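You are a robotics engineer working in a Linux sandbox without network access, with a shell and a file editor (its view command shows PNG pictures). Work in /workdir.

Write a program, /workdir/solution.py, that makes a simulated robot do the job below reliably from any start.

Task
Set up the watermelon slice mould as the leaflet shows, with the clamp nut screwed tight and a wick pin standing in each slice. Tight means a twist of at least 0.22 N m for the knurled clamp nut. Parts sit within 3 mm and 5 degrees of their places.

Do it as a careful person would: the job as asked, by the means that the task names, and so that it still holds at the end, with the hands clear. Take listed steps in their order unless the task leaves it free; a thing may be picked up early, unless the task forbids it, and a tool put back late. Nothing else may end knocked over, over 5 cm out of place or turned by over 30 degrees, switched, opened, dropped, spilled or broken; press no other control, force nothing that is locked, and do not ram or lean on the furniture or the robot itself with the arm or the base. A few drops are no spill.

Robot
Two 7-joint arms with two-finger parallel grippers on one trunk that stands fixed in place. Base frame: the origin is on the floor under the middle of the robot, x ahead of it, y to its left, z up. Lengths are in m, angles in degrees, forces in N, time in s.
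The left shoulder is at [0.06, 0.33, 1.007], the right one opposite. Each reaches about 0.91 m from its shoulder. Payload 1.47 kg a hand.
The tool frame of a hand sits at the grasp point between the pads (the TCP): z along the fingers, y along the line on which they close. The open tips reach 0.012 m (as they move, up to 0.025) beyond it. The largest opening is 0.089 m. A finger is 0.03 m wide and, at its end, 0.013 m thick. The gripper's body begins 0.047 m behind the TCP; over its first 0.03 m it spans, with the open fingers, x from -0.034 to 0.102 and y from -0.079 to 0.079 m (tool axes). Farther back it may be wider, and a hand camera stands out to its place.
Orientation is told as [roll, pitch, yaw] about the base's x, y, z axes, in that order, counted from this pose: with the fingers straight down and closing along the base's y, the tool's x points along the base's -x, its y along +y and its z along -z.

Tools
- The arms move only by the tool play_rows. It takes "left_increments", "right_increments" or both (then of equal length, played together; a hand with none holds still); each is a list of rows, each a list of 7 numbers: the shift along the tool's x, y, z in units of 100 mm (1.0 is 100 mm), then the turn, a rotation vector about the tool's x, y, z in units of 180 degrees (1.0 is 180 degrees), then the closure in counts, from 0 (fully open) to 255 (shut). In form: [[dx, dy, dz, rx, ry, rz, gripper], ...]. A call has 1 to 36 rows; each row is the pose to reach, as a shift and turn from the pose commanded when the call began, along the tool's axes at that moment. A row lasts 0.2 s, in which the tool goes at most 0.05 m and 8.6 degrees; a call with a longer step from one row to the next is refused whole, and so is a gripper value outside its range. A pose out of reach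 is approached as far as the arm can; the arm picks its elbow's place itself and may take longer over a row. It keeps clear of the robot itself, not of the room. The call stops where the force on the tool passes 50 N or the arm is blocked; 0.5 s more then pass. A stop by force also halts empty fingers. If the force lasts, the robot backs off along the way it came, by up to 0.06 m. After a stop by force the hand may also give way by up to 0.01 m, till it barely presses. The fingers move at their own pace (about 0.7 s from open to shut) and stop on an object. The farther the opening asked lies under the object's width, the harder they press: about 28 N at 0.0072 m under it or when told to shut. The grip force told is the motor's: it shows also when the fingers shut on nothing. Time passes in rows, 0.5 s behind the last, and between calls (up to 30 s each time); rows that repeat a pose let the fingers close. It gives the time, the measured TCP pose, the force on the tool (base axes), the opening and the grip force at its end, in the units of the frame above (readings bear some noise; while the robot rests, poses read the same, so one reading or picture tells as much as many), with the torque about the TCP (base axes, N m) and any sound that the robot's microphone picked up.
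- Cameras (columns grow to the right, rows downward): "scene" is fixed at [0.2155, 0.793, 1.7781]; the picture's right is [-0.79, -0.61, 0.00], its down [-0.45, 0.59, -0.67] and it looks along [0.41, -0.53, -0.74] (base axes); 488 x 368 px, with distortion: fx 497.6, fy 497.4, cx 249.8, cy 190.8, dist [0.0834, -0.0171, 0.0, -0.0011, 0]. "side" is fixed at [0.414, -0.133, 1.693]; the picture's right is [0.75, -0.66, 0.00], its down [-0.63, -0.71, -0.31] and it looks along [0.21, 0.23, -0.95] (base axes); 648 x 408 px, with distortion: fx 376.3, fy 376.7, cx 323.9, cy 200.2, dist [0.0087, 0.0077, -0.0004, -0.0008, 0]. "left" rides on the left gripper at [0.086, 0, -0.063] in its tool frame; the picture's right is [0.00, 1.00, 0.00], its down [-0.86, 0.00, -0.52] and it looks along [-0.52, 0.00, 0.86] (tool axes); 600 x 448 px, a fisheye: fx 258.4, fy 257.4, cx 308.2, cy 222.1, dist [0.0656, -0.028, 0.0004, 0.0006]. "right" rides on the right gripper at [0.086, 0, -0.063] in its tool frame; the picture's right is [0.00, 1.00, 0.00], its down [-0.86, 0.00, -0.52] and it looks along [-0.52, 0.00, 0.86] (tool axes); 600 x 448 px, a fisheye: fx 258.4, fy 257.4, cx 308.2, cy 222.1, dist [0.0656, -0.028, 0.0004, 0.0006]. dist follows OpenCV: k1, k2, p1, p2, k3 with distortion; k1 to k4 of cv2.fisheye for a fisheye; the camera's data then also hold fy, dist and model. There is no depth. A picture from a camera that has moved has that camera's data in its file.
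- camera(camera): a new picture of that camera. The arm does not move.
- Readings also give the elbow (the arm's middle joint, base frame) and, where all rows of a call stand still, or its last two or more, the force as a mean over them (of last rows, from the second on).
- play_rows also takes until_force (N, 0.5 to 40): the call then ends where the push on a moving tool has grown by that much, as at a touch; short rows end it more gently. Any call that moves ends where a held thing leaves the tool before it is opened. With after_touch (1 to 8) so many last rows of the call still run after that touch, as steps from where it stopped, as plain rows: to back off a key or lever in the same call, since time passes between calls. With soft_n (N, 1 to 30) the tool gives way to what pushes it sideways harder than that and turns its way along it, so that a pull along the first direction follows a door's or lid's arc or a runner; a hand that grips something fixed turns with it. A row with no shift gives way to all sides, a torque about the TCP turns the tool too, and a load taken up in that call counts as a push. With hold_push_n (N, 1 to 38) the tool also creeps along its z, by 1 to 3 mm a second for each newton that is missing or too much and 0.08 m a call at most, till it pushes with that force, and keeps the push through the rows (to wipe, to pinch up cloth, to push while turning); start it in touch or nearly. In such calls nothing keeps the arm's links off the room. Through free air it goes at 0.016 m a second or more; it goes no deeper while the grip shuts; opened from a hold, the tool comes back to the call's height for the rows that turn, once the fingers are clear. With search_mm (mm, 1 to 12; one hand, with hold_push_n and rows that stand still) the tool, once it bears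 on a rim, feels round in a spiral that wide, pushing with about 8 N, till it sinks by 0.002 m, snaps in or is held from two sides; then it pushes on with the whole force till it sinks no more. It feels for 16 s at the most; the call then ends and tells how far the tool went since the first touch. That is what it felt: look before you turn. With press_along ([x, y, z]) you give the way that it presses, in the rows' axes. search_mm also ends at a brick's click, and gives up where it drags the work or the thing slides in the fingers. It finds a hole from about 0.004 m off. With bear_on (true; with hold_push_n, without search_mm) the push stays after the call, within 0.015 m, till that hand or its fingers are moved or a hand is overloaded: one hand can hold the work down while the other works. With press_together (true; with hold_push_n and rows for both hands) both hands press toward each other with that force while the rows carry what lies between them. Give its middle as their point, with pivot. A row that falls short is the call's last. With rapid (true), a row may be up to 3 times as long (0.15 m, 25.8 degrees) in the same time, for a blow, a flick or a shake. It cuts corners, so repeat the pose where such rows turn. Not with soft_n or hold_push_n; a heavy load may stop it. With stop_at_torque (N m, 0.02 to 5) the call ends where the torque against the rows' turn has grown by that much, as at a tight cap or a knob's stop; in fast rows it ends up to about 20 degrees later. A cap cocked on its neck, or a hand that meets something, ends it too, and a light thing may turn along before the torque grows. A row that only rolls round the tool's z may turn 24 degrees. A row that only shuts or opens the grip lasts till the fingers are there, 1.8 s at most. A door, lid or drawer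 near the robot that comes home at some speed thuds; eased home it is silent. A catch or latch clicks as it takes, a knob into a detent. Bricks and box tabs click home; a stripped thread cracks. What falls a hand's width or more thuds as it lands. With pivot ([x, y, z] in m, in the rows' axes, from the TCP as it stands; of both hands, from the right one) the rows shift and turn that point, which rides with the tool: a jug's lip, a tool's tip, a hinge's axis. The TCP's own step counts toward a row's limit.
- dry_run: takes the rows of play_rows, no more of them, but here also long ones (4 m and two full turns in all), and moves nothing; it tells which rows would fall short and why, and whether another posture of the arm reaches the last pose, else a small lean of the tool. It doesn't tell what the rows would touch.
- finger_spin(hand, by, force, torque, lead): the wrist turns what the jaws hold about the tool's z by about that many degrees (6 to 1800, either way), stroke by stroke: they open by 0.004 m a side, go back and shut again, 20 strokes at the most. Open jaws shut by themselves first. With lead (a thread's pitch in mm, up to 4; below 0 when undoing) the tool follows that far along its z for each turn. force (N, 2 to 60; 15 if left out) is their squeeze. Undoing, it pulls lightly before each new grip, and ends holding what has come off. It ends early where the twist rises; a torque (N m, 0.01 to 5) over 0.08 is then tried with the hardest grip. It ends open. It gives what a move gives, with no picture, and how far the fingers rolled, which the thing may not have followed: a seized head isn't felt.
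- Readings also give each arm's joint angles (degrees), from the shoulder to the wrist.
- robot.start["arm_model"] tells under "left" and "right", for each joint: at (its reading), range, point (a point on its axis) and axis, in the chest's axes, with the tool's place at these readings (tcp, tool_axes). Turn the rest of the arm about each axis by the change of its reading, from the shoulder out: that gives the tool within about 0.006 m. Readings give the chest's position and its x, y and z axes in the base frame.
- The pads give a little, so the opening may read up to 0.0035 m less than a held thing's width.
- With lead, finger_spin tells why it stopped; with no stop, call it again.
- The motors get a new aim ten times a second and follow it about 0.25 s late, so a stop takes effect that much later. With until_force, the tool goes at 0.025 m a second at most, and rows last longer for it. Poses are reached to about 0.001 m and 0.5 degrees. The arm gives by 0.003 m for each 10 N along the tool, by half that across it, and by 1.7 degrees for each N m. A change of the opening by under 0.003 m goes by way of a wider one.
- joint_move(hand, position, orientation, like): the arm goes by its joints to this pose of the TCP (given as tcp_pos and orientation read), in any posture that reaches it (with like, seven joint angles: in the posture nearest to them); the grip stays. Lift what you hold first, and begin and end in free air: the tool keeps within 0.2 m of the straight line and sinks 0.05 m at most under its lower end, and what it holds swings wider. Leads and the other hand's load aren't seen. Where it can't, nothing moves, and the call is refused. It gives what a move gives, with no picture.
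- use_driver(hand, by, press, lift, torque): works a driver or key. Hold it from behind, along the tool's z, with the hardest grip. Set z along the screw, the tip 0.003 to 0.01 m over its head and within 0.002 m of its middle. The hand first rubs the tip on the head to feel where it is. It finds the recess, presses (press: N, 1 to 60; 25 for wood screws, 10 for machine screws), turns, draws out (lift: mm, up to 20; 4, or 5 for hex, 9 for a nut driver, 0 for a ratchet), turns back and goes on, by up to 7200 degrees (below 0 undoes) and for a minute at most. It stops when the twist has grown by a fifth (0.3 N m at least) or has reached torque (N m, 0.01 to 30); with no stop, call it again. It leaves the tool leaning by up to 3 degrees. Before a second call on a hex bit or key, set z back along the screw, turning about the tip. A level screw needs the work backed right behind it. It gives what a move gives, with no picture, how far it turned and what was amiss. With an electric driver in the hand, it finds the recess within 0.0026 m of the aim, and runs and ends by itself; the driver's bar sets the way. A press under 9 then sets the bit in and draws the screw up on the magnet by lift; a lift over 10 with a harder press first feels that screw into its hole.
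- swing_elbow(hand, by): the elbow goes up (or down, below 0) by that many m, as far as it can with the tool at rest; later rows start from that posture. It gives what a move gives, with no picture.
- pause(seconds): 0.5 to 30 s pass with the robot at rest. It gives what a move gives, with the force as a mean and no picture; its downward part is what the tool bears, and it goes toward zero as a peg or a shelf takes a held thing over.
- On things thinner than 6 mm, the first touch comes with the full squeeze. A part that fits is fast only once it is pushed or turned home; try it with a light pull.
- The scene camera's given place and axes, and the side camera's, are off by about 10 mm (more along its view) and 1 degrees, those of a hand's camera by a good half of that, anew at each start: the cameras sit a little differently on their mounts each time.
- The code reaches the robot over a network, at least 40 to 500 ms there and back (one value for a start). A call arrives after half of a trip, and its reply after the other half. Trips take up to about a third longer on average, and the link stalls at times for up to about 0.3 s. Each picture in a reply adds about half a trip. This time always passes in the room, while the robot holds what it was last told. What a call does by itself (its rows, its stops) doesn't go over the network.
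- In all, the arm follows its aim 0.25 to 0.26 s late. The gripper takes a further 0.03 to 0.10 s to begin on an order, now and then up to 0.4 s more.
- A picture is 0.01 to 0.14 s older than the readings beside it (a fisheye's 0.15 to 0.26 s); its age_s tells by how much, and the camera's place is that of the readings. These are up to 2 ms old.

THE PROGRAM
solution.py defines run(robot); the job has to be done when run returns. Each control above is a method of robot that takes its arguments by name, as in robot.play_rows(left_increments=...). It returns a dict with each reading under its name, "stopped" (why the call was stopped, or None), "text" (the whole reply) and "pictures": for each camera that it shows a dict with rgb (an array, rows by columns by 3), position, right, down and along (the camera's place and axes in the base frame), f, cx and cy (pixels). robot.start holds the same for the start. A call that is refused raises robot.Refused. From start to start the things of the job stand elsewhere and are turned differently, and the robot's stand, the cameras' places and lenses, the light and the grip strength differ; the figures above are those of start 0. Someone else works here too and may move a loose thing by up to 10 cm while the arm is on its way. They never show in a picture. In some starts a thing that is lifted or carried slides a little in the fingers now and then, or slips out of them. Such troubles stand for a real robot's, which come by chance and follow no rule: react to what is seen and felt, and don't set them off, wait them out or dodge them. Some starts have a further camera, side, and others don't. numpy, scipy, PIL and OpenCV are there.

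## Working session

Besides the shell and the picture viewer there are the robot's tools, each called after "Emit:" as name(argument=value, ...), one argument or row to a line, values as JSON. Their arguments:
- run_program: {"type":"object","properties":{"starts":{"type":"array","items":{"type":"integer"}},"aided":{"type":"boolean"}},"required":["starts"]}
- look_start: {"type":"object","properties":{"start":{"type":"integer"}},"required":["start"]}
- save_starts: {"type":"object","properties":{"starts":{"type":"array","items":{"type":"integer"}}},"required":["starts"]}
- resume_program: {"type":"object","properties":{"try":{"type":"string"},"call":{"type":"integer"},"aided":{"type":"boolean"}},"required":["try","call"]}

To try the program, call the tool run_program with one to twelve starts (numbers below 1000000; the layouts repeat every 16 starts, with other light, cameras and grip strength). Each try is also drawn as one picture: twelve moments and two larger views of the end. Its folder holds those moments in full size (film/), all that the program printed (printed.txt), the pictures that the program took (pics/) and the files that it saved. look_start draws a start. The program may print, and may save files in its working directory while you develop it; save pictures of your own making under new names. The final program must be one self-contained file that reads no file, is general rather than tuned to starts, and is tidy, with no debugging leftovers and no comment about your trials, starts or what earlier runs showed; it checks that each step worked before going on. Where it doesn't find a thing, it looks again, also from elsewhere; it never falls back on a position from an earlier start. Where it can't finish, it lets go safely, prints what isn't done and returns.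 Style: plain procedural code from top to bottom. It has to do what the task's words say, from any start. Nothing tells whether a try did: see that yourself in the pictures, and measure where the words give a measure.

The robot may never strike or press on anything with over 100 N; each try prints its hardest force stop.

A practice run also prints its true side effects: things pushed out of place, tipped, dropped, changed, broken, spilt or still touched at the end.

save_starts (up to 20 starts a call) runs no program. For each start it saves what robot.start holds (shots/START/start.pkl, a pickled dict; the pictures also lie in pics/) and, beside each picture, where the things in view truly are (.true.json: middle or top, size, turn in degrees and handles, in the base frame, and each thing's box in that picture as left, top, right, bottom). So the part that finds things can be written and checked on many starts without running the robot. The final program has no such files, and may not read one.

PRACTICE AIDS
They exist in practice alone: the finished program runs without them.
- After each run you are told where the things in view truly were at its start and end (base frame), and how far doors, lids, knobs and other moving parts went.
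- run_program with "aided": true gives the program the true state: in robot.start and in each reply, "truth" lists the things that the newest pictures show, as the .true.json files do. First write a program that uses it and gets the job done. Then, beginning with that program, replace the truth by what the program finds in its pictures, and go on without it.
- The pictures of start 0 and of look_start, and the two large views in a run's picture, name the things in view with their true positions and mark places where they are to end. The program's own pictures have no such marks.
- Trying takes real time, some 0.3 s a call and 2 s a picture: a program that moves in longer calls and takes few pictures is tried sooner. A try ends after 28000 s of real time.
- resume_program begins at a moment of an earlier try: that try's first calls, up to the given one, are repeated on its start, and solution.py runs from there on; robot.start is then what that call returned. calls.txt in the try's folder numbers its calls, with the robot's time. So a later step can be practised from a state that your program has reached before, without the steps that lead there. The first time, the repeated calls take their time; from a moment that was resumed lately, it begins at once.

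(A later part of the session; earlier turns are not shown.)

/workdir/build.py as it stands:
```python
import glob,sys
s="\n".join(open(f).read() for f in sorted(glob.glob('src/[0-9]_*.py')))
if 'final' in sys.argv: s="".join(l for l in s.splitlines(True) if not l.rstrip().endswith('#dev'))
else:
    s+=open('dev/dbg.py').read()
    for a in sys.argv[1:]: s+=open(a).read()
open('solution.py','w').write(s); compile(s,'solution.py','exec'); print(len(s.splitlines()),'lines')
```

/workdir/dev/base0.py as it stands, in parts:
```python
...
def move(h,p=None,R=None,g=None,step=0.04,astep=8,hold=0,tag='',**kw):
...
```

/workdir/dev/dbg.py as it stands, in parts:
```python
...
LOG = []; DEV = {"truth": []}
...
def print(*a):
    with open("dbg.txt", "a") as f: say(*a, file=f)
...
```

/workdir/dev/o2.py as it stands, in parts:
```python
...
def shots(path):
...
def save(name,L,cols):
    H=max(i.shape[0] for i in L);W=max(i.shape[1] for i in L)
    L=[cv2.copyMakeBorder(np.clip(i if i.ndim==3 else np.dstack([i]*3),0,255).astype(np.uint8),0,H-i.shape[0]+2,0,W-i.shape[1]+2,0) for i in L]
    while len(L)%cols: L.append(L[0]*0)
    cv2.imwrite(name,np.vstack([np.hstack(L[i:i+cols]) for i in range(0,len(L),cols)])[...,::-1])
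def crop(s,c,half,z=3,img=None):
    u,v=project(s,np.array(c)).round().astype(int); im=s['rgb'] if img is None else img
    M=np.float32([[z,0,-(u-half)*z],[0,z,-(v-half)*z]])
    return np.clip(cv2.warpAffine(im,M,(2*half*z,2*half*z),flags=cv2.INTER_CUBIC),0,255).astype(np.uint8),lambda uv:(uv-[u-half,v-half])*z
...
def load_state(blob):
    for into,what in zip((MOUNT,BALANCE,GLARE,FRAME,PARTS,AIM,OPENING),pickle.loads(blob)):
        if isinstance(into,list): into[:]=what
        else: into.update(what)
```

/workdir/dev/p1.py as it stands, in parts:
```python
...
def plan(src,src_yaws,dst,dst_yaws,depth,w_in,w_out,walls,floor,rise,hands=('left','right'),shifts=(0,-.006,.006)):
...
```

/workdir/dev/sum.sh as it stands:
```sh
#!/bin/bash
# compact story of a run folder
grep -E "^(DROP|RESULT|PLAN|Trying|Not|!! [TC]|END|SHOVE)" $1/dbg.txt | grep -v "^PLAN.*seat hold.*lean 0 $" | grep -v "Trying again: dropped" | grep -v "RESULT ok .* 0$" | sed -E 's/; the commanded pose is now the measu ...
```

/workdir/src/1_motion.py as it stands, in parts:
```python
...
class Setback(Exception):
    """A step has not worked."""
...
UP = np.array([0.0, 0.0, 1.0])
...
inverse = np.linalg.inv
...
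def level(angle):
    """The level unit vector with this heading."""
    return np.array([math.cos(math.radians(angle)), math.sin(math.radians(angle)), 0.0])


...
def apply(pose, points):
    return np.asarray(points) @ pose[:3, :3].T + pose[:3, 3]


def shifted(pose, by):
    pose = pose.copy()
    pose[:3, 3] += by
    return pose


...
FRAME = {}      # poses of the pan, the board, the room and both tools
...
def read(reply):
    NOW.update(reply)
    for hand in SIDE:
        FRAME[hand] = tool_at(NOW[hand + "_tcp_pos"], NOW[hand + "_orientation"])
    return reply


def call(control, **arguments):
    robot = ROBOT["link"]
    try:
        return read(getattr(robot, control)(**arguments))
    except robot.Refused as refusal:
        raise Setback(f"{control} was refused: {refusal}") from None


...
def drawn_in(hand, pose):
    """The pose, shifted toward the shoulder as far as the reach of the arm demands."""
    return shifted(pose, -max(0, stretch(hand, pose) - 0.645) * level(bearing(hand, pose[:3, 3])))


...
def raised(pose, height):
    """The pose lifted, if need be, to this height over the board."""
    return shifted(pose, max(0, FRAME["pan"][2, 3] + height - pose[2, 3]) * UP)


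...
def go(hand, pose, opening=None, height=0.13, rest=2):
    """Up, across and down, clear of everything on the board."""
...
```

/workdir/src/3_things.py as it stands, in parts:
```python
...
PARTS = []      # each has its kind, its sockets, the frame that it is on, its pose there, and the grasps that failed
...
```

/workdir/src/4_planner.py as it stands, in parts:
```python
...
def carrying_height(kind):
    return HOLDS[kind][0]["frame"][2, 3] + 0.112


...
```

```bash
cd /workdir; cat > dev/x7.py <<'EOF'

# ---- one deliberate drop over the pan
put_in0=put_in; WHICH=[9,10,12,13,7,7,3,5,6,8,11]
def put_in(part,plan):
    if "rng" not in DEV:
        s=LOG[0][1]; DEV["rng"]=np.random.default_rng(int(abs(s["left_elbow"][0]*1e4+s["right_elbow"][1]*1e5+s["left_tcp_pos"][2]*1e6)))
        DEV["victim"]=int(DEV["rng"].choice(WHICH)); print("DROP plan",DEV["victim"])
    rng=DEV["rng"]; hand,kind=plan["hand"],part["kind"]
    if DEV["victim"] is not None and part is PARTS[DEV["victim"]]:
        DEV["victim"]=None
        end=raised(plan["end"]@inverse(part["pose"]),carrying_height(kind))
        off=rng.uniform(0.025,0.06)*level(rng.uniform(0,360)); end=shifted(end,(FRAME["pan"][:3,3]+off-plan["end"][:3,3])*[1,1,0])
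        go(hand,drawn_in(hand,end),height=carrying_height(kind)); move(hand,opening=plan["hold"]["coming"]+0.006); call("pause",seconds=1.5)
        print("DROP",kind,(off*1000).round()); raise Setback("dropped")
    put_in0(part,plan)
EOF
sed -i 's/grep -E "^(DROP|RESULT|PLAN|Trying|Not|!! \[TC\]|END|SHOVE)"/grep -E "^(DROP|RESULT|PLAN|Trying|Not|!! [TC]|END|SHOVE|MAKE|Stopped|The )"/' dev/sum.sh; cat dev/sum.sh; python3 build.py dev/x7.py
```

```text
#!/bin/bash
# compact story of a run folder
grep -E "^(DROP|RESULT|PLAN|Trying|Not|!! [TC]|END|SHOVE|MAKE|Stopped|The )" $1/dbg.txt | grep -v "^PLAN.*seat hold.*lean 0 $" | grep -v "Trying again: dropped" | grep -v "RESULT ok .* 0$" | sed -E 's/; the commanded pose is now the measured one//; s/\(array\(//; s/  +/ /g; s/\[ /[/g' | cut -c1-${2:-150}
1778 lines
```

Emit:
run_program(
  starts=[620,621,622,623,624,625,626,627],
  aided=true,
)

```text
start 620: the program ran to its end; ended at 2647 s after 1064 calls; force stops 0; side effects: mould pin3 is still touched; picture: runs/033_start620/film.png
truly, at the start (base frame, m): grooved mould core middle [0.778, -0.062, 0.755], turned -126.0 degrees; mould divider middle [0.655, 0.385, 0.763], turned 0.0 degrees; mould divider middle [0.655, 0.349, 0.763], turned 0.0 degrees; mould divider middle [0.655, 0.313, 0.763], turned 0.0 degrees; mould divider middle [0.655, 0.277, 0.763], turned 0.0 degrees; mould divider middle [0.655, 0.241, 0.763], turned 0.0 degrees; mould divider middle [0.655, 0.205, 0.763], turned 0.0 degrees; wick pin middle [0.584, -0.081, 0.769], turned 0.0 degrees; wick pin middle [0.586, -0.136, 0.769], turned 0.0 degrees; wick pin middle [0.585, -0.189, 0.769], turned 0.0 degrees; wick pin middle [0.645, -0.079, 0.769], turned 0.0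 degrees; wick pin middle [0.645, -0.134, 0.769], turned 0.0 degrees; wick pin middle [0.644, -0.19, 0.769], turned 0.0 degrees; knurled clamp nut middle [0.535, -0.186, 0.758], turned 25.0 degrees
truly, at the end (base frame, m): grooved mould core middle [0.633, 0.081, 0.77], turned -150.0 degrees; mould divider middle [0.655, 0.385, 0.763], turned 0.0 degrees; mould divider middle [0.656, 0.35, 0.763], turned 0.0 degrees; mould divider middle [0.656, 0.313, 0.763], turned 0.0 degrees; mould divider middle [0.655, 0.276, 0.763], turned 0.0 degrees; mould divider middle [0.655, 0.241, 0.763], turned 0.0 degrees; mould divider middle [0.656, 0.206, 0.763], turned 0.0 degrees; wick pin middle [0.584, -0.081, 0.769], turned 0.0 degrees; wick pin middle [0.586, -0.136, 0.769], turned 0.0 degrees; wick pin middle [0.586, -0.189, 0.769], turned 0.0 degrees; wick pin middle [0.481, 0.44, 0.957], turned -90.0 degrees; wick pin middle [0.645, -0.133, 0.769], turned 0.0 degrees; wick pin middle [0.644, -0.19, 0.769], turned 0.0 degrees; knurled clamp nut middle [0.57, 0.3, 0.758], turned 107.0 degrees

start 621: the program ran to its end; ended at 1465 s after 623 calls; force stops 0; side effects: none; picture: runs/033_start621/film.png
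truly, at the start (base frame, m): grooved mould core middle [0.578, 0.256, 0.755], turned 106.0 degrees; mould divider middle [0.655, 0.435, 0.763], turned 0.0 degrees; mould divider middle [0.655, 0.399, 0.763], turned 0.0 degrees; mould divider middle [0.655, 0.363, 0.763], turned 0.0 degrees; mould divider middle [0.655, 0.327, 0.763], turned 0.0 degrees; mould divider middle [0.655, 0.291, 0.763], turned 0.0 degrees; mould divider middle [0.655, 0.255, 0.763], turned 0.0 degrees; wick pin middle [0.584, -0.031, 0.769], turned 0.0 degrees; wick pin middle [0.586, -0.086, 0.769], turned 0.0 degrees; wick pin middle [0.585, -0.139, 0.769], turned 0.0 degrees; wick pin middle [0.645, -0.029, 0.769], turned 0.0 degrees; wick pin middle [0.645, -0.084, 0.769], turned 0.0 degrees; wick pin middle [0.644, -0.14, 0.769], turned 0.0 degrees; knurled clamp nut middle [0.784, -0.084, 0.758], turned -10.0 degrees; slice mould pan middle [0.635, 0.13, 0.768], turned -90.0 degrees
truly, at the end (base frame, m): grooved mould core middle [0.635, 0.13, 0.77], turned 89.0 degrees; mould divider middle [0.598, 0.151, 0.778], turned -29.0 degrees; mould divider middle [0.598, 0.109, 0.778], turned 31.0 degrees; mould divider middle [0.635, 0.173, 0.778], turned -89.0 degrees; mould divider middle [0.672, 0.151, 0.778], turned 31.0 degrees; mould divider middle [0.672, 0.109, 0.778], turned 151.0 degrees; mould divider middle [0.635, 0.087, 0.778], turned -89.0 degrees; wick pin middle [0.61, 0.171, 0.774], turned 0.0 degrees; wick pin middle [0.586, 0.129, 0.774], turned 0.0 degrees; wick pin middle [0.61, 0.087, 0.774], turned 15.0 degrees; wick pin middle [0.658, 0.171, 0.774], turned 60.0 degrees; wick pin middle [0.682, 0.13, 0.774], turned 0.0 degrees; wick pin middle [0.66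, 0.087, 0.774], turned 75.0 degrees; knurled clamp nut middle [0.635, 0.13, 0.805], turned -66.0 degrees

start 622: the program ran to its end; ended at 847 s after 389 calls; force stops 0; side effects: none; picture: runs/033_start622/film.png
truly, at the start (base frame, m): grooved mould core middle [0.725, 0.426, 0.755], turned 88.0 degrees; mould divider middle [0.655, 0.435, 0.763], turned 0.0 degrees; mould divider middle [0.655, 0.399, 0.763], turned 0.0 degrees; mould divider middle [0.655, 0.363, 0.763], turned 0.0 degrees; mould divider middle [0.655, 0.327, 0.763], turned 0.0 degrees; mould divider middle [0.655, 0.291, 0.763], turned 0.0 degrees; mould divider middle [0.655, 0.255, 0.763], turned 0.0 degrees; wick pin middle [0.584, -0.031, 0.769], turned 0.0 degrees; wick pin middle [0.586, -0.086, 0.769], turned 0.0 degrees; wick pin middle [0.585, -0.139, 0.769], turned 0.0 degrees; wick pin middle [0.645, -0.029, 0.769], turned 0.0 degrees; wick pin middle [0.645, -0.084, 0.769], turned 0.0 degrees; wick pin middle [0.644, -0.14, 0.769], turned 0.0 degrees; knurled clamp nut middle [0.695, -0.138, 0.758], turned 170.0 degrees; slice mould pan middle [0.635, 0.13, 0.768], turned -90.0 degrees
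truly, at the end (base frame, m): grooved mould core middle [0.635, 0.13, 0.77], turned 29.0 degrees; mould divider middle [0.598, 0.152, 0.778], turned -30.0 degrees; mould divider middle [0.599, 0.109, 0.778], turned 30.0 degrees; mould divider middle [0.636, 0.173, 0.778], turned -90.0 degrees; mould divider middle [0.672, 0.151, 0.778], turned 30.0 degrees; mould divider middle [0.672, 0.109, 0.778], turned -30.0 degrees; mould divider middle [0.634, 0.087, 0.778], turned -90.0 degrees; wick pin middle [0.61, 0.172, 0.774], turned 0.0 degrees; wick pin middle [0.586, 0.129, 0.774], turned 0.0 degrees; wick pin middle [0.61, 0.088, 0.774], turned 14.0 degrees; wick pin middle [0.658, 0.173, 0.774], turned 60.0 degrees; wick pin middle [0.681, 0.13, 0.774], turned -12.0 degrees; wick pin middle [0.658, 0.088, 0.774], turned 14.0 degrees; knurled clamp nut middle [0.635, 0.13, 0.805], turned -152.0 degrees

start 623: the program ran to its end; ended at 1267 s after 512 calls; force stops 0; side effects: none; picture: runs/033_start623/film.png
truly, at the start (base frame, m): grooved mould core middle [0.807, -0.064, 0.755], turned -60.0 degrees; mould divider middle [0.705, 0.435, 0.763], turned 0.0 degrees; mould divider middle [0.705, 0.399, 0.763], turned 0.0 degrees; mould divider middle [0.705, 0.363, 0.763], turned 0.0 degrees; mould divider middle [0.705, 0.327, 0.763], turned 0.0 degrees; mould divider middle [0.705, 0.291, 0.763], turned 0.0 degrees; mould divider middle [0.705, 0.255, 0.763], turned 0.0 degrees; wick pin middle [0.634, -0.031, 0.769], turned 0.0 degrees; wick pin middle [0.636, -0.086, 0.769], turned 0.0 degrees; wick pin middle [0.635, -0.139, 0.769], turned 0.0 degrees; wick pin middle [0.695, -0.029, 0.769], turned 0.0 degrees; wick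 pin middle [0.695, -0.084, 0.769], turned 0.0 degrees; wick pin middle [0.694, -0.14, 0.769], turned 0.0 degrees; knurled clamp nut middle [0.686, -0.192, 0.758], turned -117.0 degrees
truly, at the end (base frame, m): grooved mould core middle [0.688, 0.13, 0.77], turned -30.0 degrees; mould divider middle [0.651, 0.152, 0.778], turned -31.0 degrees; mould divider middle [0.651, 0.11, 0.778], turned 29.0 degrees; mould divider middle [0.689, 0.173, 0.778], turned -91.0 degrees; mould divider middle [0.725, 0.151, 0.778], turned 29.0 degrees; mould divider middle [0.725, 0.109, 0.778], turned -31.0 degrees; mould divider middle [0.687, 0.087, 0.778], turned -91.0 degrees; wick pin middle [0.663, 0.173, 0.774], turned -1.0 degrees; wick pin middle [0.641, 0.131, 0.774], turned -1.0 degrees; wick pin middle [0.662, 0.088, 0.774], turned 13.0 degrees; wick pin middle [0.711, 0.171, 0.774], turned -62.0 degrees; wick pin middle [0.734, 0.129, 0.774], turned -45.0 degrees; wick pin middle [0.71, 0.089, 0.774], turned -1.0 degrees; knurled clamp nut middle [0.688, 0.13, 0.805], turned -150.0 degrees

start 624: the program ran to its end; ended at 1396 s after 654 calls; force stops 0; side effects: none; picture: runs/033_start624/film.png
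truly, at the start (base frame, m): grooved mould core middle [0.609, 0.356, 0.755], turned 53.0 degrees; mould divider middle [0.705, 0.385, 0.763], turned 0.0 degrees; mould divider middle [0.705, 0.349, 0.763], turned 0.0 degrees; mould divider middle [0.705, 0.313, 0.763], turned 0.0 degrees; mould divider middle [0.705, 0.277, 0.763], turned 0.0 degrees; mould divider middle [0.705, 0.241, 0.763], turned 0.0 degrees; mould divider middle [0.705, 0.205, 0.763], turned 0.0 degrees; wick pin middle [0.634, -0.081, 0.769], turned 0.0 degrees; wick pin middle [0.636, -0.136, 0.769], turned 0.0 degrees; wick pin middle [0.635, -0.189, 0.769], turned 0.0 degrees; wick pin middle [0.695, -0.079, 0.769], turned 0.0 degrees; wick pin middle [0.695, -0.134, 0.769], turned 0.0 degrees; wick pin middle [0.694, -0.19, 0.769], turned 0.0 degrees; knurled clamp nut middle [0.842, -0.103, 0.758], turned 138.0 degrees; slice mould pan middle [0.685, 0.08, 0.768], turned -90.0 degrees
truly, at the end (base frame, m): grooved mould core middle [0.685, 0.079, 0.77], turned 30.0 degrees; mould divider middle [0.648, 0.102, 0.778], turned -33.0 degrees; mould divider middle [0.647, 0.059, 0.778], turned 27.0 degrees; mould divider middle [0.685, 0.122, 0.778], turned -92.0 degrees; mould divider middle [0.721, 0.1, 0.778], turned 28.0 degrees; mould divider middle [0.72, 0.057, 0.778], turned -32.0 degrees; mould divider middle [0.683, 0.037, 0.778], turned -93.0 degrees; wick pin middle [0.662, 0.123, 0.774], turned -2.0 degrees; wick pin middle [0.637, 0.081, 0.774], turned 13.0 degrees; wick pin middle [0.66, 0.04, 0.774], turned 13.0 degrees; wick pin middle [0.71, 0.121, 0.774], turned -61.0 degrees; wick pin middle [0.733, 0.077, 0.774], turned 167.0 degrees; wick pin middle [0.706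, 0.036, 0.774], turned 73.0 degrees; knurled clamp nut middle [0.684, 0.079, 0.805], turned 159.0 degrees

start 625: the program ran to its end; ended at 1770 s after 627 calls; force stops 0; side effects: none; picture: runs/033_start625/film.png
truly, at the start (base frame, m): grooved mould core middle [0.64, 0.418, 0.746], turned -90.0 degrees; mould divider middle [0.655, 0.335, 0.763], turned 0.0 degrees; mould divider middle [0.655, 0.299, 0.763], turned 0.0 degrees; mould divider middle [0.655, 0.263, 0.763], turned 0.0 degrees; mould divider middle [0.655, 0.227, 0.763], turned 0.0 degrees; mould divider middle [0.655, 0.191, 0.763], turned 0.0 degrees; mould divider middle [0.655, 0.155, 0.763], turned 0.0 degrees; wick pin middle [0.584, -0.131, 0.769], turned 0.0 degrees; wick pin middle [0.586, -0.186, 0.769], turned 0.0 degrees; wick pin middle [0.585, -0.239, 0.769], turned 0.0 degrees; wick pin middle [0.645, -0.129, 0.769], turned 0.0 degrees; wick pin middle [0.645, -0.184, 0.769], turned 0.0 degrees; wick pin middle [0.644, -0.24, 0.769], turned 0.0 degrees; knurled clamp nut middle [0.539, -0.13, 0.758], turned -13.0 degrees; slice mould pan middle [0.635, 0.03, 0.768], turned -90.0 degrees; mould board middle [0.685, 0.03, 0.743], turned -90.0 degrees
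truly, at the end (base frame, m): grooved mould core middle [0.635, 0.03, 0.77], turned 150.0 degrees; mould divider middle [0.603, 0.054, 0.763], turned -129.0 degrees; mould divider middle [0.656, 0.299, 0.763], turned -1.0 degrees; mould divider middle [0.655, 0.263, 0.763], turned -1.0 degrees; mould divider middle [0.655, 0.227, 0.763], turned 0.0 degrees; mould divider middle [0.655, 0.191, 0.763], turned -1.0 degrees; mould divider middle [0.655, 0.155, 0.763], turned -1.0 degrees; wick pin middle [0.584, -0.131, 0.769], turned 0.0 degrees; wick pin middle [0.586, -0.186, 0.769], turned 0.0 degrees; wick pin middle [0.586, -0.239, 0.769], turned 0.0 degrees; wick pin middle [0.644, -0.129, 0.769], turned 0.0 degrees; wick pin middle [0.645, -0.184, 0.769], turned 0.0 degrees; wick pin middle [0.644, -0.24, 0.769], turned 0.0 degrees; knurled clamp nut middle [0.539, -0.13, 0.758], turned -13.0 degrees

start 626: the program ran to its end; ended at 931 s after 423 calls; force stops 0; side effects: none; picture: runs/033_start626/film.png
truly, at the start (base frame, m): grooved mould core middle [0.673, 0.364, 0.747], turned 0.0 degrees; mould divider middle [0.705, 0.285, 0.763], turned 0.0 degrees; mould divider middle [0.705, 0.249, 0.763], turned 0.0 degrees; mould divider middle [0.705, 0.213, 0.763], turned 0.0 degrees; mould divider middle [0.705, 0.177, 0.763], turned 0.0 degrees; mould divider middle [0.705, 0.141, 0.763], turned 0.0 degrees; mould divider middle [0.705, 0.105, 0.763], turned 0.0 degrees; wick pin middle [0.634, -0.181, 0.769], turned 0.0 degrees; wick pin middle [0.636, -0.236, 0.769], turned 0.0 degrees; wick pin middle [0.635, -0.289, 0.769], turned 0.0 degrees; wick pin middle [0.695, -0.179, 0.769], turned 0.0 degrees; wick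 pin middle [0.695, -0.234, 0.769], turned 0.0 degrees; wick pin middle [0.694, -0.29, 0.769], turned 0.0 degrees; knurled clamp nut middle [0.853, 0.194, 0.758], turned 31.0 degrees
truly, at the end (base frame, m): grooved mould core middle [0.683, -0.021, 0.77], turned -94.0 degrees; mould divider middle [0.648, 0.003, 0.778], turned -33.0 degrees; mould divider middle [0.645, -0.04, 0.778], turned 27.0 degrees; mould divider middle [0.685, 0.022, 0.778], turned -92.0 degrees; mould divider middle [0.721, -0.001, 0.778], turned 27.0 degrees; mould divider middle [0.718, -0.044, 0.778], turned -33.0 degrees; mould divider middle [0.681, -0.064, 0.778], turned -93.0 degrees; wick pin middle [0.66, 0.021, 0.774], turned 72.0 degrees; wick pin middle [0.633, -0.019, 0.774], turned 11.0 degrees; wick pin middle [0.657, -0.06, 0.774], turned 27.0 degrees; wick pin middle [0.709, 0.02, 0.774], turned 117.0 degrees; wick pin middle [0.732, -0.022, 0.774], turned 11.0 degrees; wick pin middle [0.704, -0.065, 0.774], turned -33.0 degrees; knurled clamp nut middle [0.683, -0.021, 0.805], turned 24.0 degrees

start 627: the program ran to its end; ended at 1575 s after 621 calls; force stops 0; side effects: none; picture: runs/033_start627/film.png
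truly, at the start (base frame, m): grooved mould core middle [0.551, 0.327, 0.755], turned 95.0 degrees; mould divider middle [0.655, 0.385, 0.763], turned 0.0 degrees; mould divider middle [0.655, 0.349, 0.763], turned 0.0 degrees; mould divider middle [0.655, 0.313, 0.763], turned 0.0 degrees; mould divider middle [0.655, 0.277, 0.763], turned 0.0 degrees; mould divider middle [0.655, 0.241, 0.763], turned 0.0 degrees; mould divider middle [0.655, 0.205, 0.763], turned 0.0 degrees; wick pin middle [0.584, -0.081, 0.769], turned 0.0 degrees; wick pin middle [0.586, -0.136, 0.769], turned 0.0 degrees; wick pin middle [0.585, -0.189, 0.769], turned 0.0 degrees; wick pin middle [0.645, -0.079, 0.769], turned 0.0 degrees; wick pin middle [0.645, -0.134, 0.769], turned 0.0 degrees; wick pin middle [0.644, -0.19, 0.769], turned 0.0 degrees; knurled clamp nut middle [0.808, 0.281, 0.758], turned -6.0 degrees; slice mould pan middle [0.635, 0.08, 0.768], turned -90.0 degrees; mould board middle [0.685, 0.08, 0.743], turned -90.0 degrees
truly, at the end (base frame, m): grooved mould core middle [0.635, 0.08, 0.77], turned 90.0 degrees; mould divider middle [0.598, 0.102, 0.778], turned -30.0 degrees; mould divider middle [0.598, 0.059, 0.778], turned 30.0 degrees; mould divider middle [0.636, 0.122, 0.778], turned -90.0 degrees; mould divider middle [0.672, 0.102, 0.778], turned 30.0 degrees; mould divider middle [0.672, 0.058, 0.778], turned -30.0 degrees; mould divider middle [0.636, 0.037, 0.778], turned -90.0 degrees; wick pin middle [0.612, 0.123, 0.774], turned 14.0 degrees; wick pin middle [0.588, 0.079, 0.774], turned 15.0 degrees; wick pin middle [0.61, 0.039, 0.774], turned 15.0 degrees; wick pin middle [0.66, 0.122, 0.774], turned 59.0 degrees; wick pin middle [0.682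, 0.08, 0.774], turned 15.0 degrees; wick pin middle [0.658, 0.038, 0.774], turned 75.0 degrees; knurled clamp nut middle [0.636, 0.08, 0.805], turned -21.0 degrees
```

```bash
cd /workdir; for s in 620 625; do r=runs/033_start$s; echo "== $r"; dev/sum.sh $r 150 | grep -v "^PLAN.*rack hold.*lean 0 $"; done; ls -la runs/033_start620 | head
```

```text
== runs/033_start620
DROP plan 8
DROP pin [50. -18. 0.]
!! TROUBLE c226 t479 [([38, -10, 25], -22.0, 72)]
PLAN pin 8 c242 t515 left mat hold [0. 0. 6.] [14. -21. -155.] [0. 45. 45.] [-10. 24.] [0.666 0.056 0.819] lean 154 [0.593, 0.224, 0.745]), 90)
Trying again: the pin is not between the fingers
!! TROUBLE c250 t547 [([38, -10, 25], -22.0, 72)]
PLAN pin 8 c266 t583 NONE [[0.104, 0.668, 0.737, 0.65], [-0.093, 0.744, -0.661, 0.093], [-0.99, 0.0, 0.139, 0.764]]
MAKE ROOM
PLAN nut 7 c324 t776 left mat hold [0. 0. 30.] [0. 10. 150.] [0. 10. 180.] [0. 17.] [0.635 0.08 0.793] lean 0 [0.57 , 0.3 , 0.739]), 0)
Trying again: the left hand fell short
!! TROUBLE c333 t794 [([-202, 109, 39], 152.0, 0)]
PLAN pin 8 c394 t925 NONE [[0.022, 0.886, 0.464, 0.651], [-0.042, 0.464, -0.885, 0.089], [-0.999, 0.0, 0.047, 0.757]]
MAKE ROOM
PLAN pin 8 c434 t1038 left mat hold [0. 0. 24.] [0. 4. 119.] [0. 0. 45.] [-14. 24.] [0.65 0.089 0.756] lean 86 [0.598, -0.006, 0.745]), 90)
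MAKE ROOM
PLAN pin 8 c473 t1136 left mat hold [0. 0. 24.] [0. 4. 118.] [0. 0. 45.] [-14. 24.] [0.65 0.089 0.756] lean 86 [0.598, -0.006, 0.745]), 90)
Trying again: the pin is not between the fingers
!! TROUBLE c483 t1165 [([30, -19, 21], 26.0, 90)]
PLAN pin 8 c498 t1198 left mat hold [0. 0. 24.] [-0. -4. -64.] [-0. -0. 180.] [14. 24.] [0.651 0.09 0.756] lean 86 [0.6 , 0.2 , 0.745]), 90)
Trying again: the pin is not between the fingers
!! TROUBLE c508 t1222 [([30, -19, 21], 22.0, 90)]
PLAN pin 8 c524 t1260 left mat hold [0. 0. 24.] [0. 3. 114.] [0. 0. 45.] [-14. 24.] [0.652 0.09 0.757] lean 87 [0.598, -0.006, 0.745]), 90)
Trying again: the pin is not between the fingers
!! TROUBLE c534 t1288 [([29, -19, 21], 23.0, 90)]
PLAN pin 8 c549 t1322 left mat hold [0. 0. 24.] [-0. 1. -66.] [-0. 5. 180.] [14. 24.] [0.651 0.09 0.756] lean 86 [0.785, 0.28 , 0.745]), 90)
Trying again: the pin is not between the fingers
!! TROUBLE c559 t1352 [([30, -18, 21], 23.0, 90)]
PLAN pin 8 c638 t1553 right over hold [0. 0. 24.] [-0. -17. 83.] - [-0. 24.] [0.639 -0.183 0.775] lean 68 
PLAN pin 8 c643 t1572 right over hold [0. 0. 18.] [-0. -22. 83.] - [10. 22.] [0.639 -0.187 0.775] lean 68 
Trying again: the pin is not between the fingers
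!! TROUBLE c652 t1589 [([-156, 358, 216], -90.0, 89)]
PLAN pin 8 c734 t1804 right over hold [0. 0. 24.] [-0. -9. 83.] - [-0. 24.] [0.638 -0.185 0.782] lean 76 
Trying again: the pin is not between the fingers
!! TROUBLE c744 t1828 [([-155, 362, 219], -90.0, 89)]
PLAN pin 8 c781 t1918 right over hold [0. 0. 24.] [-0. 28. 87.] - [-8. 24.] [0.643 -0.185 0.799] lean 98 
Trying again: the pin is not between the fingers
!! TROUBLE c791 t1941 [([-155, 362, 219], -90.0, 89)]
PLAN pin 8 c835 t2053 right over hold [0. 0. 24.] [-0. -9. 81.] - [-0. 24.] [0.637 -0.184 0.781] lean 76 
Trying again: the pin is not between the fingers
!! TROUBLE c846 t2080 [([-152, 359, 217], -90.0, 89)]
PLAN pin 8 c882 t2172 right over hold [0. 0. 24.] [-0. 7. 88.] - [0. 24.] [0.643 -0.186 0.799] lean 97 
Trying again: the pin is not between the fingers
!! TROUBLE c892 t2197 [([-152, 359, 217], -90.0, 89)]
PLAN pin 8 c930 t2289 right over hold [0. 0. 6.] [15. -49. -103.] - [10. 22.] [0.637 -0.167 0.837] lean 139 
PLAN pin 8 c932 t2301 right over hold [0. 0. 6.] [15. -49. -94.] - [10. 22.] [0.642 -0.164 0.837] lean 139 
PLAN pin 8 c936 t2311 right over hold [0. 0. 6.] [15. -49. -87.] - [10. 22.] [0.645 -0.16 0.837] lean 139 
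PLAN pin 8 c938 t2320 right over hold [0. 0. 6.] [-0. -49. -85.] - [10. 22.] [0.647 -0.163 0.837] lean 139 
Trying again: the pin is not between the fingers
!! TROUBLE c946 t2334 [([-152, 359, 217], -90.0, 89)]
PLAN pin 8 c1050 t2615 right over hold [0. 0. 24.] [-0. 27. 88.] - [-8. 24.] [0.643 -0.185 0.799] lean 97 
Trying again: the pin is not between the fingers
!! TROUBLE c1060 t2639 [([-154, 360, 218], -90.0, 89)]
Stopped, since a pin could not be put in its place. Not done: slotting the dividers, tightening the nut, standing the wick pins.
END t2647
== runs/033_start625
DROP plan 6
DROP divider [-46. 11. 0.]
!! TROUBLE c136 t288 [([-32, 23, 25], -128.0, 106)]
PLAN divider 6 c166 t366 NONE [[0.593, 0.371, 0.715, 0.586], [0.774, -0.019, -0.633, 0.068], [-0.221, 0.929, -0.298, 0.77]]
MAKE ROOM
PLAN divider 6 c217 t490 NONE [[0.595, 0.374, 0.711, 0.586], [0.773, -0.023, -0.634, 0.069], [-0.221, 0.927, -0.303, 0.77]]
MAKE ROOM
PLAN divider 6 c263 t601 NONE [[0.596, 0.373, 0.711, 0.586], [0.772, -0.021, -0.635, 0.069], [-0.222, 0.928, -0.3, 0.77]]
MAKE ROOM
PLAN divider 6 c293 t683 NONE [[0.6, 0.371, 0.708, 0.586], [0.768, -0.021, -0.64, 0.069], [-0.223, 0.928, -0.298, 0.77]]
SHOVE right [0. 0. -99.] [-0.0091 -0.0338 0. ]
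PLAN divider 6 c313 t755 NONE [[0.601, 0.366, 0.711, 0.586], [0.768, -0.016, -0.641, 0.069], [-0.223, 0.93, -0.291, 0.77]]
SHOVE right [0. 0. -99.] [-0.0091 -0.0338 0. ]
PLAN divider 6 c336 t828 NONE [[0.602, 0.365, 0.71, 0.586], [0.768, -0.019, -0.641, 0.069], [-0.221, 0.931, -0.292, 0.77]]
SHOVE right [0. 0. -99.] [-0.0091 -0.0338 0. ]
PLAN divider 6 c358 t898 NONE [[0.602, 0.366, 0.709, 0.586], [0.767, -0.02, -0.641, 0.069], [-0.221, 0.93, -0.293, 0.77]]
SHOVE right [0. 0. -99.] [-0.0091 -0.0338 0. ]
PLAN divider 6 c379 t965 NONE [[0.602, 0.367, 0.709, 0.586], [0.768, -0.02, -0.64, 0.069], [-0.221, 0.93, -0.294, 0.77]]
SHOVE right [0. 0. -99.] [-0.0091 -0.0338 0. ]
PLAN divider 6 c401 t1036 NONE [[0.603, 0.368, 0.708, 0.586], [0.767, -0.022, -0.642, 0.069], [-0.221, 0.929, -0.296, 0.77]]
SHOVE right [0. 0. -98.] [-0.0091 -0.0338 0. ]
PLAN divider 6 c424 t1114 NONE [[0.604, 0.367, 0.707, 0.586], [0.765, -0.016, -0.644, 0.069], [-0.225, 0.93, -0.291, 0.77]]
SHOVE right [0. 0. -98.] [-0.0091 -0.0338 0. ]
PLAN divider 6 c446 t1188 NONE [[0.604, 0.368, 0.707, 0.586], [0.765, -0.022, -0.643, 0.069], [-0.221, 0.93, -0.295, 0.77]]
SHOVE right [0. 0. -98.] [-0.0091 -0.0338 0. ]
PLAN divider 6 c469 t1262 NONE [[0.605, 0.366, 0.707, 0.586], [0.765, -0.022, -0.643, 0.069], [-0.22, 0.93, -0.293, 0.77]]
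SHOVE right [0. 0. -98.] [-0.0091 -0.0338 0. ]
PLAN divider 6 c490 t1331 NONE [[0.604, 0.364, 0.709, 0.586], [0.766, -0.018, -0.643, 0.069], [-0.221, 0.931, -0.29, 0.77]]
SHOVE right [0. 0. -98.] [-0.0091 -0.0338 0. ]
PLAN divider 6 c510 t1394 NONE [[0.606, 0.368, 0.706, 0.586], [0.765, -0.025, -0.643, 0.069], [-0.219, 0.93, -0.297, 0.77]]
SHOVE right [0. 0. -99.] [-0.0091 -0.0338 0. ]
PLAN divider 6 c532 t1459 NONE [[0.604, 0.369, 0.706, 0.586], [0.765, -0.022, -0.644, 0.069], [-0.222, 0.929, -0.296, 0.77]]
SHOVE right [0. 0. -98.] [-0.0091 -0.0338 0. ]
PLAN divider 6 c555 t1533 NONE [[0.606, 0.364, 0.707, 0.586], [0.765, -0.022, -0.644, 0.069], [-0.219, 0.931, -0.292, 0.77]]
SHOVE right [0. 0. -98.] [-0.0091 -0.0338 0. ]
PLAN divider 6 c576 t1602 NONE [[0.607, 0.366, 0.705, 0.586], [0.764, -0.024, -0.645, 0.069], [-0.219, 0.93, -0.294, 0.77]]
SHOVE right [0. 0. -98.] [-0.0091 -0.0338 0. ]
PLAN divider 6 c598 t1671 NONE [[0.606, 0.37, 0.704, 0.586], [0.764, -0.025, -0.645, 0.069], [-0.221, 0.929, -0.298, 0.77]]
SHOVE right [0. 0. -98.] [-0.0091 -0.0338 0. ]
PLAN divider 6 c619 t1739 NONE [[0.609, 0.365, 0.705, 0.586], [0.763, -0.024, -0.646, 0.069], [-0.219, 0.931, -0.293, 0.77]]
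SHOVE right [0. 0. -98.] [-0.0091 -0.0338 0. ]
Stopped, since a divider could not be put in its place. Not done: slotting the dividers, tightening the nut, standing the wick pins.
END t1770
total 266228
drwxr-xr-x   4 agent agent      4096 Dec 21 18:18 .
drwxr-xr-x 132 agent agent      4096 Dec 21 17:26 ..
-rw-r--r--   1 agent agent     23071 Jan  1  1970 calls.txt
-rw-r--r--   1 agent agent     42563 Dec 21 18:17 dbg.txt
drwxr-xr-x   2 agent agent      4096 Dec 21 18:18 film
-rw-r--r--   1 agent agent   1332005 Jan  1  1970 film.png
-rw-r--r--   1 agent agent 271071385 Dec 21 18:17 log.pkl
drwxr-xr-x   2 agent agent     28672 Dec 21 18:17 pics
-rw-r--r--   1 agent agent         0 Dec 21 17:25 printed.txt
```

```bash
cd /workdir; for s in 621 622 623 624 626 627; do r=runs/033_start$s; echo "== $r"; dev/sum.sh $r 130 | grep -v "^PLAN.*rack hold.*lean 0 $" | grep -v "^DROP plan\|^END"; done
```

```text
== runs/033_start621
Trying again: stopped in row 10 (left hand): the held thing left the tool
!! TROUBLE c72 t165 [([3, 91, 21], -11.0, 29)]
PLAN divider 2 c89 t202 left mat hold [0. 0. 16.] [0. 26. 79.] - [0. 21.] [0.64 0.232 0.739] lean 29 
PLAN divider 2 c117 t280 left mat hold [0. 0. 16.] [0. 25. 168.] [0. 25. -45.] [-15. 21.] [0.756 0.052 0.74 ] lean 90 [0.582, 0.33
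PLAN divider 2 c146 t357 left over hold [0. 0. 16.] [-0. -5. 135.] - [15. 21.] [0.582 0.339 0.74 ] lean 90 
Trying again: stopped in row 3 (left hand): the held thing left the tool
!! TROUBLE c157 t381 [([-71, 226, 1], -135.0, 90)]
PLAN divider 2 c174 t416 left over hold [0. 0. 16.] [-0. -0. 135.] - [0. 21.] [0.581 0.339 0.74 ] lean 90 
Trying again: stopped in row 21 (left hand): the held thing left the tool
!! TROUBLE c186 t449 [([-53, 151, 7], -52.0, 101)]
PLAN divider 2 c203 t487 right over hold [0. 0. 16.] [10. 31. -137.] - [-15. 21.] [0.6 0.296 0.751] lean 102 
DROP nut [48. -29. 0.]
!! TROUBLE c305 t684 [([130, -105, 17], 49.0, 95)]
PLAN nut 7 c321 t724 left mat hold [0. 0. 31.] [6. 27. 136.] [-0. 20. 180.] [-10. 20.] [0.779 0.011 0.759] lean 97 [0.774, 0.33 , 
PLAN nut 7 c347 t795 left mat hold [0. 0. 31.] [-2. 16. -180.] [-0. 10. 180.] [-5. 20.] [0.776 0.331 0.759] lean 96 [0.589, 0.35 ,
Trying again: stopped in row 10 (left hand): the held thing left the tool
!! TROUBLE c358 t822 [([90, 212, 17], 96.0, 95)]
PLAN nut 7 c375 t859 left mat hold [0. 0. 30.] [0. 3. -180.] [0. 10. -45.] [0. 17.] [0.705 0.342 0.758] lean 97 [0.583, 0.338, 0.7
PLAN nut 7 c402 t929 left seat hold [0. 0. 31.] [7. 55. 141.] [0. -40. -120.] [-10. 20.] [0.582 0.339 0.758] lean 95 
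Trying again: stopped in row 1 (left hand): the held thing left the tool
!! TROUBLE c545 t1280 []
The mould is set up.
== runs/033_start622
Trying again: the core is not where it was
!! TROUBLE c40 t108 [([99, 200, 17], 81.0, 0)]
Trying again: stopped in row 2 (left hand): the held thing left the tool
!! TROUBLE c281 t592 []
The mould is set up.
== runs/033_start623
DROP nut [0. 36. 0.]
!! TROUBLE c153 t338 [([29, 5, 65], -129.0, 129)]
PLAN nut 7 c170 t380 left mat hold [0. 0. 2.] [5. 10. -90.] - [-0. 16.] [0.713 0.151 0.815] lean 130 
PLAN nut 7 c195 t459 right seat hold [0. 0. 31.] [5. 55. -176.] [0. -40. -0.] [-10. 20.] [0.655 0.248 0.758] lean 95 
Trying again: the pin does not go in
!! TROUBLE c332 t792 [([45, 1, 43], 3.0, 24)]
PLAN pin 10 c350 t842 left mat hold [0. 0. 24.] [-0. 36. 176.] [-0. 35. 180.] [-14. 24.] [0.913 0.327 0.745] lean 91 [0.845, 0.05 
PLAN pin 10 c377 t924 left mat hold [0. 0. 24.] [-0. 30. 179.] [-0. 30. 180.] [-14. 24.] [0.847 0.051 0.744] lean 90 [0.845, 0.21 
PLAN pin 10 c405 t1012 left over hold [0. 0. 24.] [-0. 19. 180.] - [-8. 24.] [0.845 0.209 0.744] lean 89 
The mould is set up.
== runs/033_start624
DROP divider [-42. 2. 0.]
!! TROUBLE c101 t203 [([-43, -2, 16], 75.0, 90)]
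PLAN divider 3 c116 t238 NONE [[-0.253, 0.0, -0.967, 0.665], [-0.967, -0.0, 0.253, 0.072], [-0.0, 1.0, 0.0, 0.755]]
MAKE ROOM
PLAN divider 3 c176 t358 NONE [[-0.232, 0.0, -0.973, 0.665], [-0.973, -0.0, 0.232, 0.073], [-0.0, 1.0, 0.0, 0.755]]
SHOVE left [0. 0. 157.] [0.0091 0.0338 0. ]
PLAN divider 3 c195 t423 left over hold [0. 0. 16.] [-0. 10. 167.] - [-15. 21.] [0.667 0.077 0.755] lean 90 
Trying again: stopped in row 22 (left hand): the held thing left the tool
!! TROUBLE c207 t451 [([-10, -185, 19], 138.0, 90)]
PLAN divider 3 c228 t492 right over hold [0. 0. 16.] [-0. 10. -132.] - [-15. 21.] [0.691 -0.087 0.759] lean 90 
Trying again: stopped in row 13 (left hand): the held thing left the tool
!! TROUBLE c291 t613 [([-7, 127, 15], -40.0, 90)]
PLAN divider 4 c309 t647 left over hold [0. 0. 16.] [-0. -0. -130.] - [0. 21.] [0.693 0.225 0.754] lean 90 
Trying again: the pin is not where it was
!! TROUBLE c489 t1028 [([-37, -184, 24], 55.0, 90)]
PLAN pin 10 c504 t1062 right over hold [0. 0. 24.] [-0. -2. -35.] - [0. 24.] [0.623 -0.086 0.761] lean 88 
The mould is set up.
== runs/033_start626
PLAN core 0 c30 t62 left mat hold [0. 0. 25.] [-12. 57. 79.] [0. -30. 60.] [-10. 19.] [0.673 0.349 0.745] lean 88 [0.62 , 0.2 , 0.
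DROP pin [16. -51. 0.]
!! TROUBLE c247 t525 [([13, -54, 38], 66.0, 41)]
PLAN pin 8 c263 t559 right seat hold [0. 0. 55.] [0. -0. 121.] [0. 40. 162.] [-5. 23.] [0.688 -0.056 0.753] lean 40 
The mould is set up.
== runs/033_start627
DROP divider [-28. 7. 0.]
!! TROUBLE c144 t334 [([-30, 34, 28], 10.0, 114)]
PLAN divider 6 c159 t373 NONE [[-0.931, -0.366, -0.001, 0.605], [-0.156, 0.396, 0.905, 0.092], [-0.33, 0.842, -0.426, 0.777]]
MAKE ROOM
PLAN divider 6 c209 t514 NONE [[-0.949, -0.0, -0.316, 0.617], [-0.316, -0.0, 0.949, 0.091], [-0.0, 1.0, 0.0, 0.755]]
MAKE ROOM
PLAN divider 6 c256 t639 NONE [[-0.948, -0.0, -0.317, 0.617], [-0.317, -0.0, 0.948, 0.091], [-0.0, 1.0, 0.0, 0.755]]
MAKE ROOM
PLAN divider 6 c288 t730 NONE [[-0.948, -0.0, -0.319, 0.617], [-0.319, -0.0, 0.948, 0.092], [-0.0, 1.0, 0.0, 0.755]]
SHOVE left [0. 0. 159.] [0.0338 0.0091 0. ]
PLAN divider 6 c307 t796 left over hold [0. 0. 16.] [-0. -0. 109.] - [-15. 21.] [0.62 0.092 0.755] lean 90 
The mould is set up.
```

```bash
cd /workdir; awk '/PLAN nut 7 c324/{f=1} f{print} /PLAN divider/{if(f)exit}' runs/033_start620/dbg.txt | grep -v "^  \[pic" | cut -c1-190; cat dev/calls.py; python3 dev/calls.py 033_start620 329-337; grep -B8 -A3 "row 2 (left" runs/033_start622/dbg.txt | cut -c1-170 | head -30;  grep -B6 "row 1 (left hand): the held" runs/033_start621/dbg.txt | cut -c1-170 | head -12
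```

```text
PLAN nut 7 c324 t776 left mat hold [ 0.  0. 30.] [  0.  10. 150.] [  0.  10. 180.] [ 0. 17.] [0.635 0.08  0.793] lean 0 (array([0.57 , 0.3  , 0.739]), 0)
  ## call 325 left hand out of reach, approached as far as the arm can: row 1
  elbow [22.8, 34.9, 1.0, 82.2, -0.5, 62.8, 0.5] [ 0.4 -0.6  0.2]
  match [143.] [0.7203]
   update nut true-est [-0.9 -0.5 -0.3] dyaw 1.2 tilt 0 est 3.8
   at c329 t787 err [-0.5 -1.  -0.1] F [-0.1, 0.5, 0.2] Mz 0.0 w 0.0504
   shut c330 t789 err [-0.9 -1.5  0.6] F [0.4, -2.1, -0.2] Mz -0.04 w 0.0317
   lifted nut true-est [-0.   0.6 -0.4] dyaw 2.2 tilt 0 est 0.2
Trying again: the left hand fell short
!! TROUBLE c333 t794 [([-202, 109, 39], 152.0, 0)]
   down 0.3 c338 t804 err [ 0.6 -0.5  0. ] F [-0.1, -0.5, 0.7] Mz -0.01 w 0.0317
search nut [0.5698 0.2994 0.7591] 0.9015384615384614
   found nut true-est [-0.4  0.5  0.3] dyaw 2.1 tilt 0 est 0.0
PLAN divider 2 c353 t839 left rack hold [ 0.  0. 40.] [  0.  10. 150.] [  0.  10. 180.] [ 0. 18.] [0.671 0.059 0.754] lean 0 
import pickle,sys,numpy as np
L=pickle.load(open('runs/%s/log.pkl'%sys.argv[1],'rb'))
for spec in sys.argv[2:]:
    a,b=map(int,spec.split('-'))
    for i in range(a,b+1):
        n,d=L[i]
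        if n.startswith('snap'): print(i,n); continue
        A=d['args']; h=A.get('hand') or ('left' if 'left_increments' in A else 'right'); rows=A.get(h+'_increments')
        t=[l for l in d["text"].split("\n") if not l.startswith(("left_", "right_", "time", "chest", "left joints", "right joints", "stops so far"))]
        print(i,n,h,'t%.1f'%d['time'],('%d rows last %s'%(len(rows),(np.array(rows[-1])*[100,100,100,180,180,180,1]).round(0).astype(int).tolist()) if rows else A),{k:v for k,v in A.items() if rows and 'incr' not in k},d[h+'_tcp_pos'],d[h+'_orientation'],d[h+'_joint angles'],'F',d[h+'_contact_force'],'w',d[h+'_grip_width'],' | '.join(t)[:int(__import__('os').environ.get('W',150))])
    print()
329 play_rows left t787.3 4 rows last [-1, 0, 8, 0, 0, 0, 111] {'until_force': 6} [0.6317, 0.0805, 0.84] [0.1, 9.9, -164.9] [31.9, 32.3, -7.8, 96.7, -3.2, 43.7, 42.8] F [-0.1, 0.5, 0.2] w 0.0504 
330 play_rows left t789.0 1 rows last [0, 0, 0, 0, 0, 0, 255] {} [0.6313, 0.08, 0.8407] [0.4, 9.8, -165.1] [33.4, 32.2, -9.6, 96.9, -1.4, 43.4, 41.4] F [0.4, -2.1, -0.2] w 0.0317 
331 play_rows left t790.2 3 rows last [4, 0, -21, 0, 0, 0, 255] {} [0.6327, 0.0788, 0.8597] [0.2, 9.9, -165.1] [33.6, 31.0, -9.7, 95.5, -1.7, 46.3, 41.5] F [0.2, 0.8, -0.2] w 0.0317 
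332 play_rows left t793.8 15 rows last [-171, -155, 21, 13, 0, -74, 255] {} [0.4332, 0.1858, 0.8062] [0.4, 10.0, -89.9] [44.7, 6.1, -19.9, 139.5, -11.4, 39.2, 124.0] F [0.5, -0.6, -0.7] w 0.0317 
333 snap camera
334 play_rows left t796.2 8 rows last [13, 1, -73, 0, 0, 0, 255] {} [0.4335, 0.1875, 0.8839] [0.4, 10.0, -89.9] [44.4, -4.1, -19.0, 135.4, -13.2, 53.2, 123.9] F [0.2, -0.5, -0.1] w 0.0317 
335 play_rows left t797.1 1 rows last [0, 0, 0, 0, 0, 0, 255] {} [0.4338, 0.1874, 0.8838] [0.4, 10.0, -89.9] [44.4, -4.0, -19.0, 135.4, -13.2, 53.2, 123.9] F [0.2, 0.4, 0.2] w 0.0317 
336 joint_move left t798.3 {'hand': 'left', 'position': [0.4332, 0.1858, 0.8806659521551418], 'orientation': [0.4000000000000012, 9.999999999999998, -89.9], 'like': [21.125933541415996, 35, 0, 85, -11.615894141749413, 52.4375928182504, 123.03399601617691]} {} [0.4332, 0.1862, 0.8809] [0.4, 10.0, -89.9] [28.4, -3.5, -3.0, 135.6, -11.8, 52.5, 123.1] F [0.6, -0.7, 0.2] w 0.0317 
337 play_rows left t800.9 10 rows last [98, 134, 89, -8, -1, 45, 255] {} [0.5681, 0.2981, 0.8088] [0.3, 9.8, -134.9] [15.8, 17.6, -10.5, 125.5, -8.3, 31.1, 58.1] F [0.6, -0.4, -0.4] w 0.0317 

  [pic 55 left]
PLAN pin 10 c273 t576 left seat hold [ 0.  0. 55.] [  0.  10. 150.] [  0.  10. 150.] [-4. 19.] [ 0.645 -0.085  0.738] lean 0 
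  [pic 56 left]
  match [48.] [1.]
   update pin true-est [-0.4 -0.4  0.7] dyaw 0.0 tilt 3 est 2.2
   at c277 t589 err [ 2.5 -0.5 -0.2] F [0.0, 0.0, 0.2] Mz -0.01 w 0.0276
   shut c278 t590 err [ 2.5 -0.6  0.1] F [0.4, -0.6, 0.2] Mz 0.0 w 0.0121
   lifted pin true-est [ -0.3  -0.5 -20.7] dyaw 3.0 tilt 2 est 0.0
  ## call 280 stopped in row 2 (left hand): the held thing left the tool; the commanded pose is now the measured one
Trying again: stopped in row 2 (left hand): the held thing left the tool; the commanded pose is now the measured one
  [pic 57 scene]
!! TROUBLE c281 t592 []
  [pic 58 right]
  [pic 129 left]
  match [43.] [1.]
   update pin true-est [ 0.1 -0.6  0. ] dyaw 0.1 tilt 3 est 2.0
   at c541 t1276 err [-1.  -3.   0.4] F [-0.4, -0.6, -0.5] Mz -0.01 w 0.0277
   shut c542 t1277 err [-0.3 -2.7  0.7] F [1.8, 1.1, 0.6] Mz 0.01 w 0.0117
   lifted pin true-est [  1.5   0.9 -20.3] dyaw 0.2 tilt 4 est 0.3
  ## call 544 stopped in row 1 (left hand): the held thing left the tool; the commanded pose is now the measured one
Trying again: stopped in row 1 (left hand): the held thing left the tool; the commanded pose is now the measured one
```

```bash
cd /workdir; cat > dev/v2.py <<'EOF'
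exec(open('dev/o2.py').read())
run=sys.argv[1]; a,b=map(int,sys.argv[2].split('-')); half=int(sys.argv[3]) if len(sys.argv)>3 else 90
V=[s for s in shots('runs/%s/log.pkl'%run) if a<=s['n']<=b]; out=[]
for s in V[-6:]:
    load_state(s['state']); out.append(crop(s,apply(FRAME['pan'],0.03*UP),half,2)[0])
save('v/a.png',out,3)
EOF
python3 dev/v2.py 033_start625 280-293 110; awk '/PLAN divider 6 c293/{f=1} f{print} /PLAN divider 6 c313/{if(f)exit}' runs/033_start625/dbg.txt | grep -v "^  \[pic" | cut -c1-190;  python3 dev/calls.py 033_start625 294-300 | cut -c1-260
```

```text
PLAN divider 6 c293 t683 NONE [[0.6, 0.371, 0.708, 0.586], [0.768, -0.021, -0.64, 0.069], [-0.223, 0.928, -0.298, 0.77]]
SHOVE right [  0.   0. -99.] [-0.0091 -0.0338  0.    ]
search divider [0.5969 0.0554 0.7685] 0.8966095919882058
   found divider true-est [ 0.1 -0.2  0.2] dyaw 0.0 tilt 106 est 106.9
PLAN divider 6 c313 t755 NONE [[0.601, 0.366, 0.711, 0.586], [0.768, -0.016, -0.641, 0.069], [-0.223, 0.93, -0.291, 0.77]]
294 play_rows left t706.7 14 rows last [325, -139, -157, 6, 6, 88, 229] {} [0.4709, 0.393, 0.9772] [0.4, 0.1, 179.4] [13.8, -11.3, -21.3, 126.5, -4.1, 64.1, -5.9] F [-0.2, -0.7, 0.2] w 0.0077 
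295 play_rows right t711.1 15 rows last [94, -373, 148, 0, 0, -81, 255] {} [0.5657, 0.0423, 0.8275] [0.2, 0.1, -98.9] [17.8, 41.5, 24.7, 85.0, -19.2, 57.5, -33.7] F [0.5, -0.3, 0.0] w 0.0003 
296 play_rows right t713.5 9 rows last [0, 0, 27, 0, 0, 0, 255] {'until_force': 4} [0.5656, 0.0417, 0.8102] [0.1, 0.1, -98.9] [18.1, 42.9, 24.2, 85.6, -19.8, 55.6, -33.4] F [-0.2, -0.7, 0.9] w 0.0003 stopped in row 8 (right hand): the force on the tool changed
297 play_rows right t714.4 1 rows last [0, 0, 2, 0, 0, 0, 255] {} [0.5657, 0.0417, 0.8102] [0.2, 0.1, -98.9] [18.1, 42.8, 24.2, 85.6, -19.8, 55.5, -33.4] F [-1.5, -0.4, 4.1] w 0.0003 
298 play_rows right t716.1 9 rows last [-35, -4, 0, 0, 0, 0, 255] {'until_force': 6} [0.5639, 0.0325, 0.8101] [0.1, 0.0, -99.0] [17.0, 41.6, 24.3, 87.7, -19.6, 54.8, -33.8] F [-0.4, -1.6, 3.6] w 0.0003 stopped in row 4 (right hand): the force on the tool chang
299 play_rows right t717.8 5 rows last [0, 0, -30, 0, 0, 0, 255] {} [0.5629, 0.0336, 0.8387] [0.2, 0.2, -98.9] [16.7, 39.1, 25.1, 87.0, -18.5, 57.7, -34.4] F [0.1, 0.8, 0.2] w 0.0003 
300 play_rows right t721.1 12 rows last [-373, -37, -140, 0, 0, 81, 255] {} [0.4697, -0.3294, 0.9799] [0.0, 0.3, 179.9] [-8.7, -12.1, 8.2, 127.6, 1.9, 64.2, -1.4] F [-0.2, -0.6, -0.3] w 0.0003 
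```

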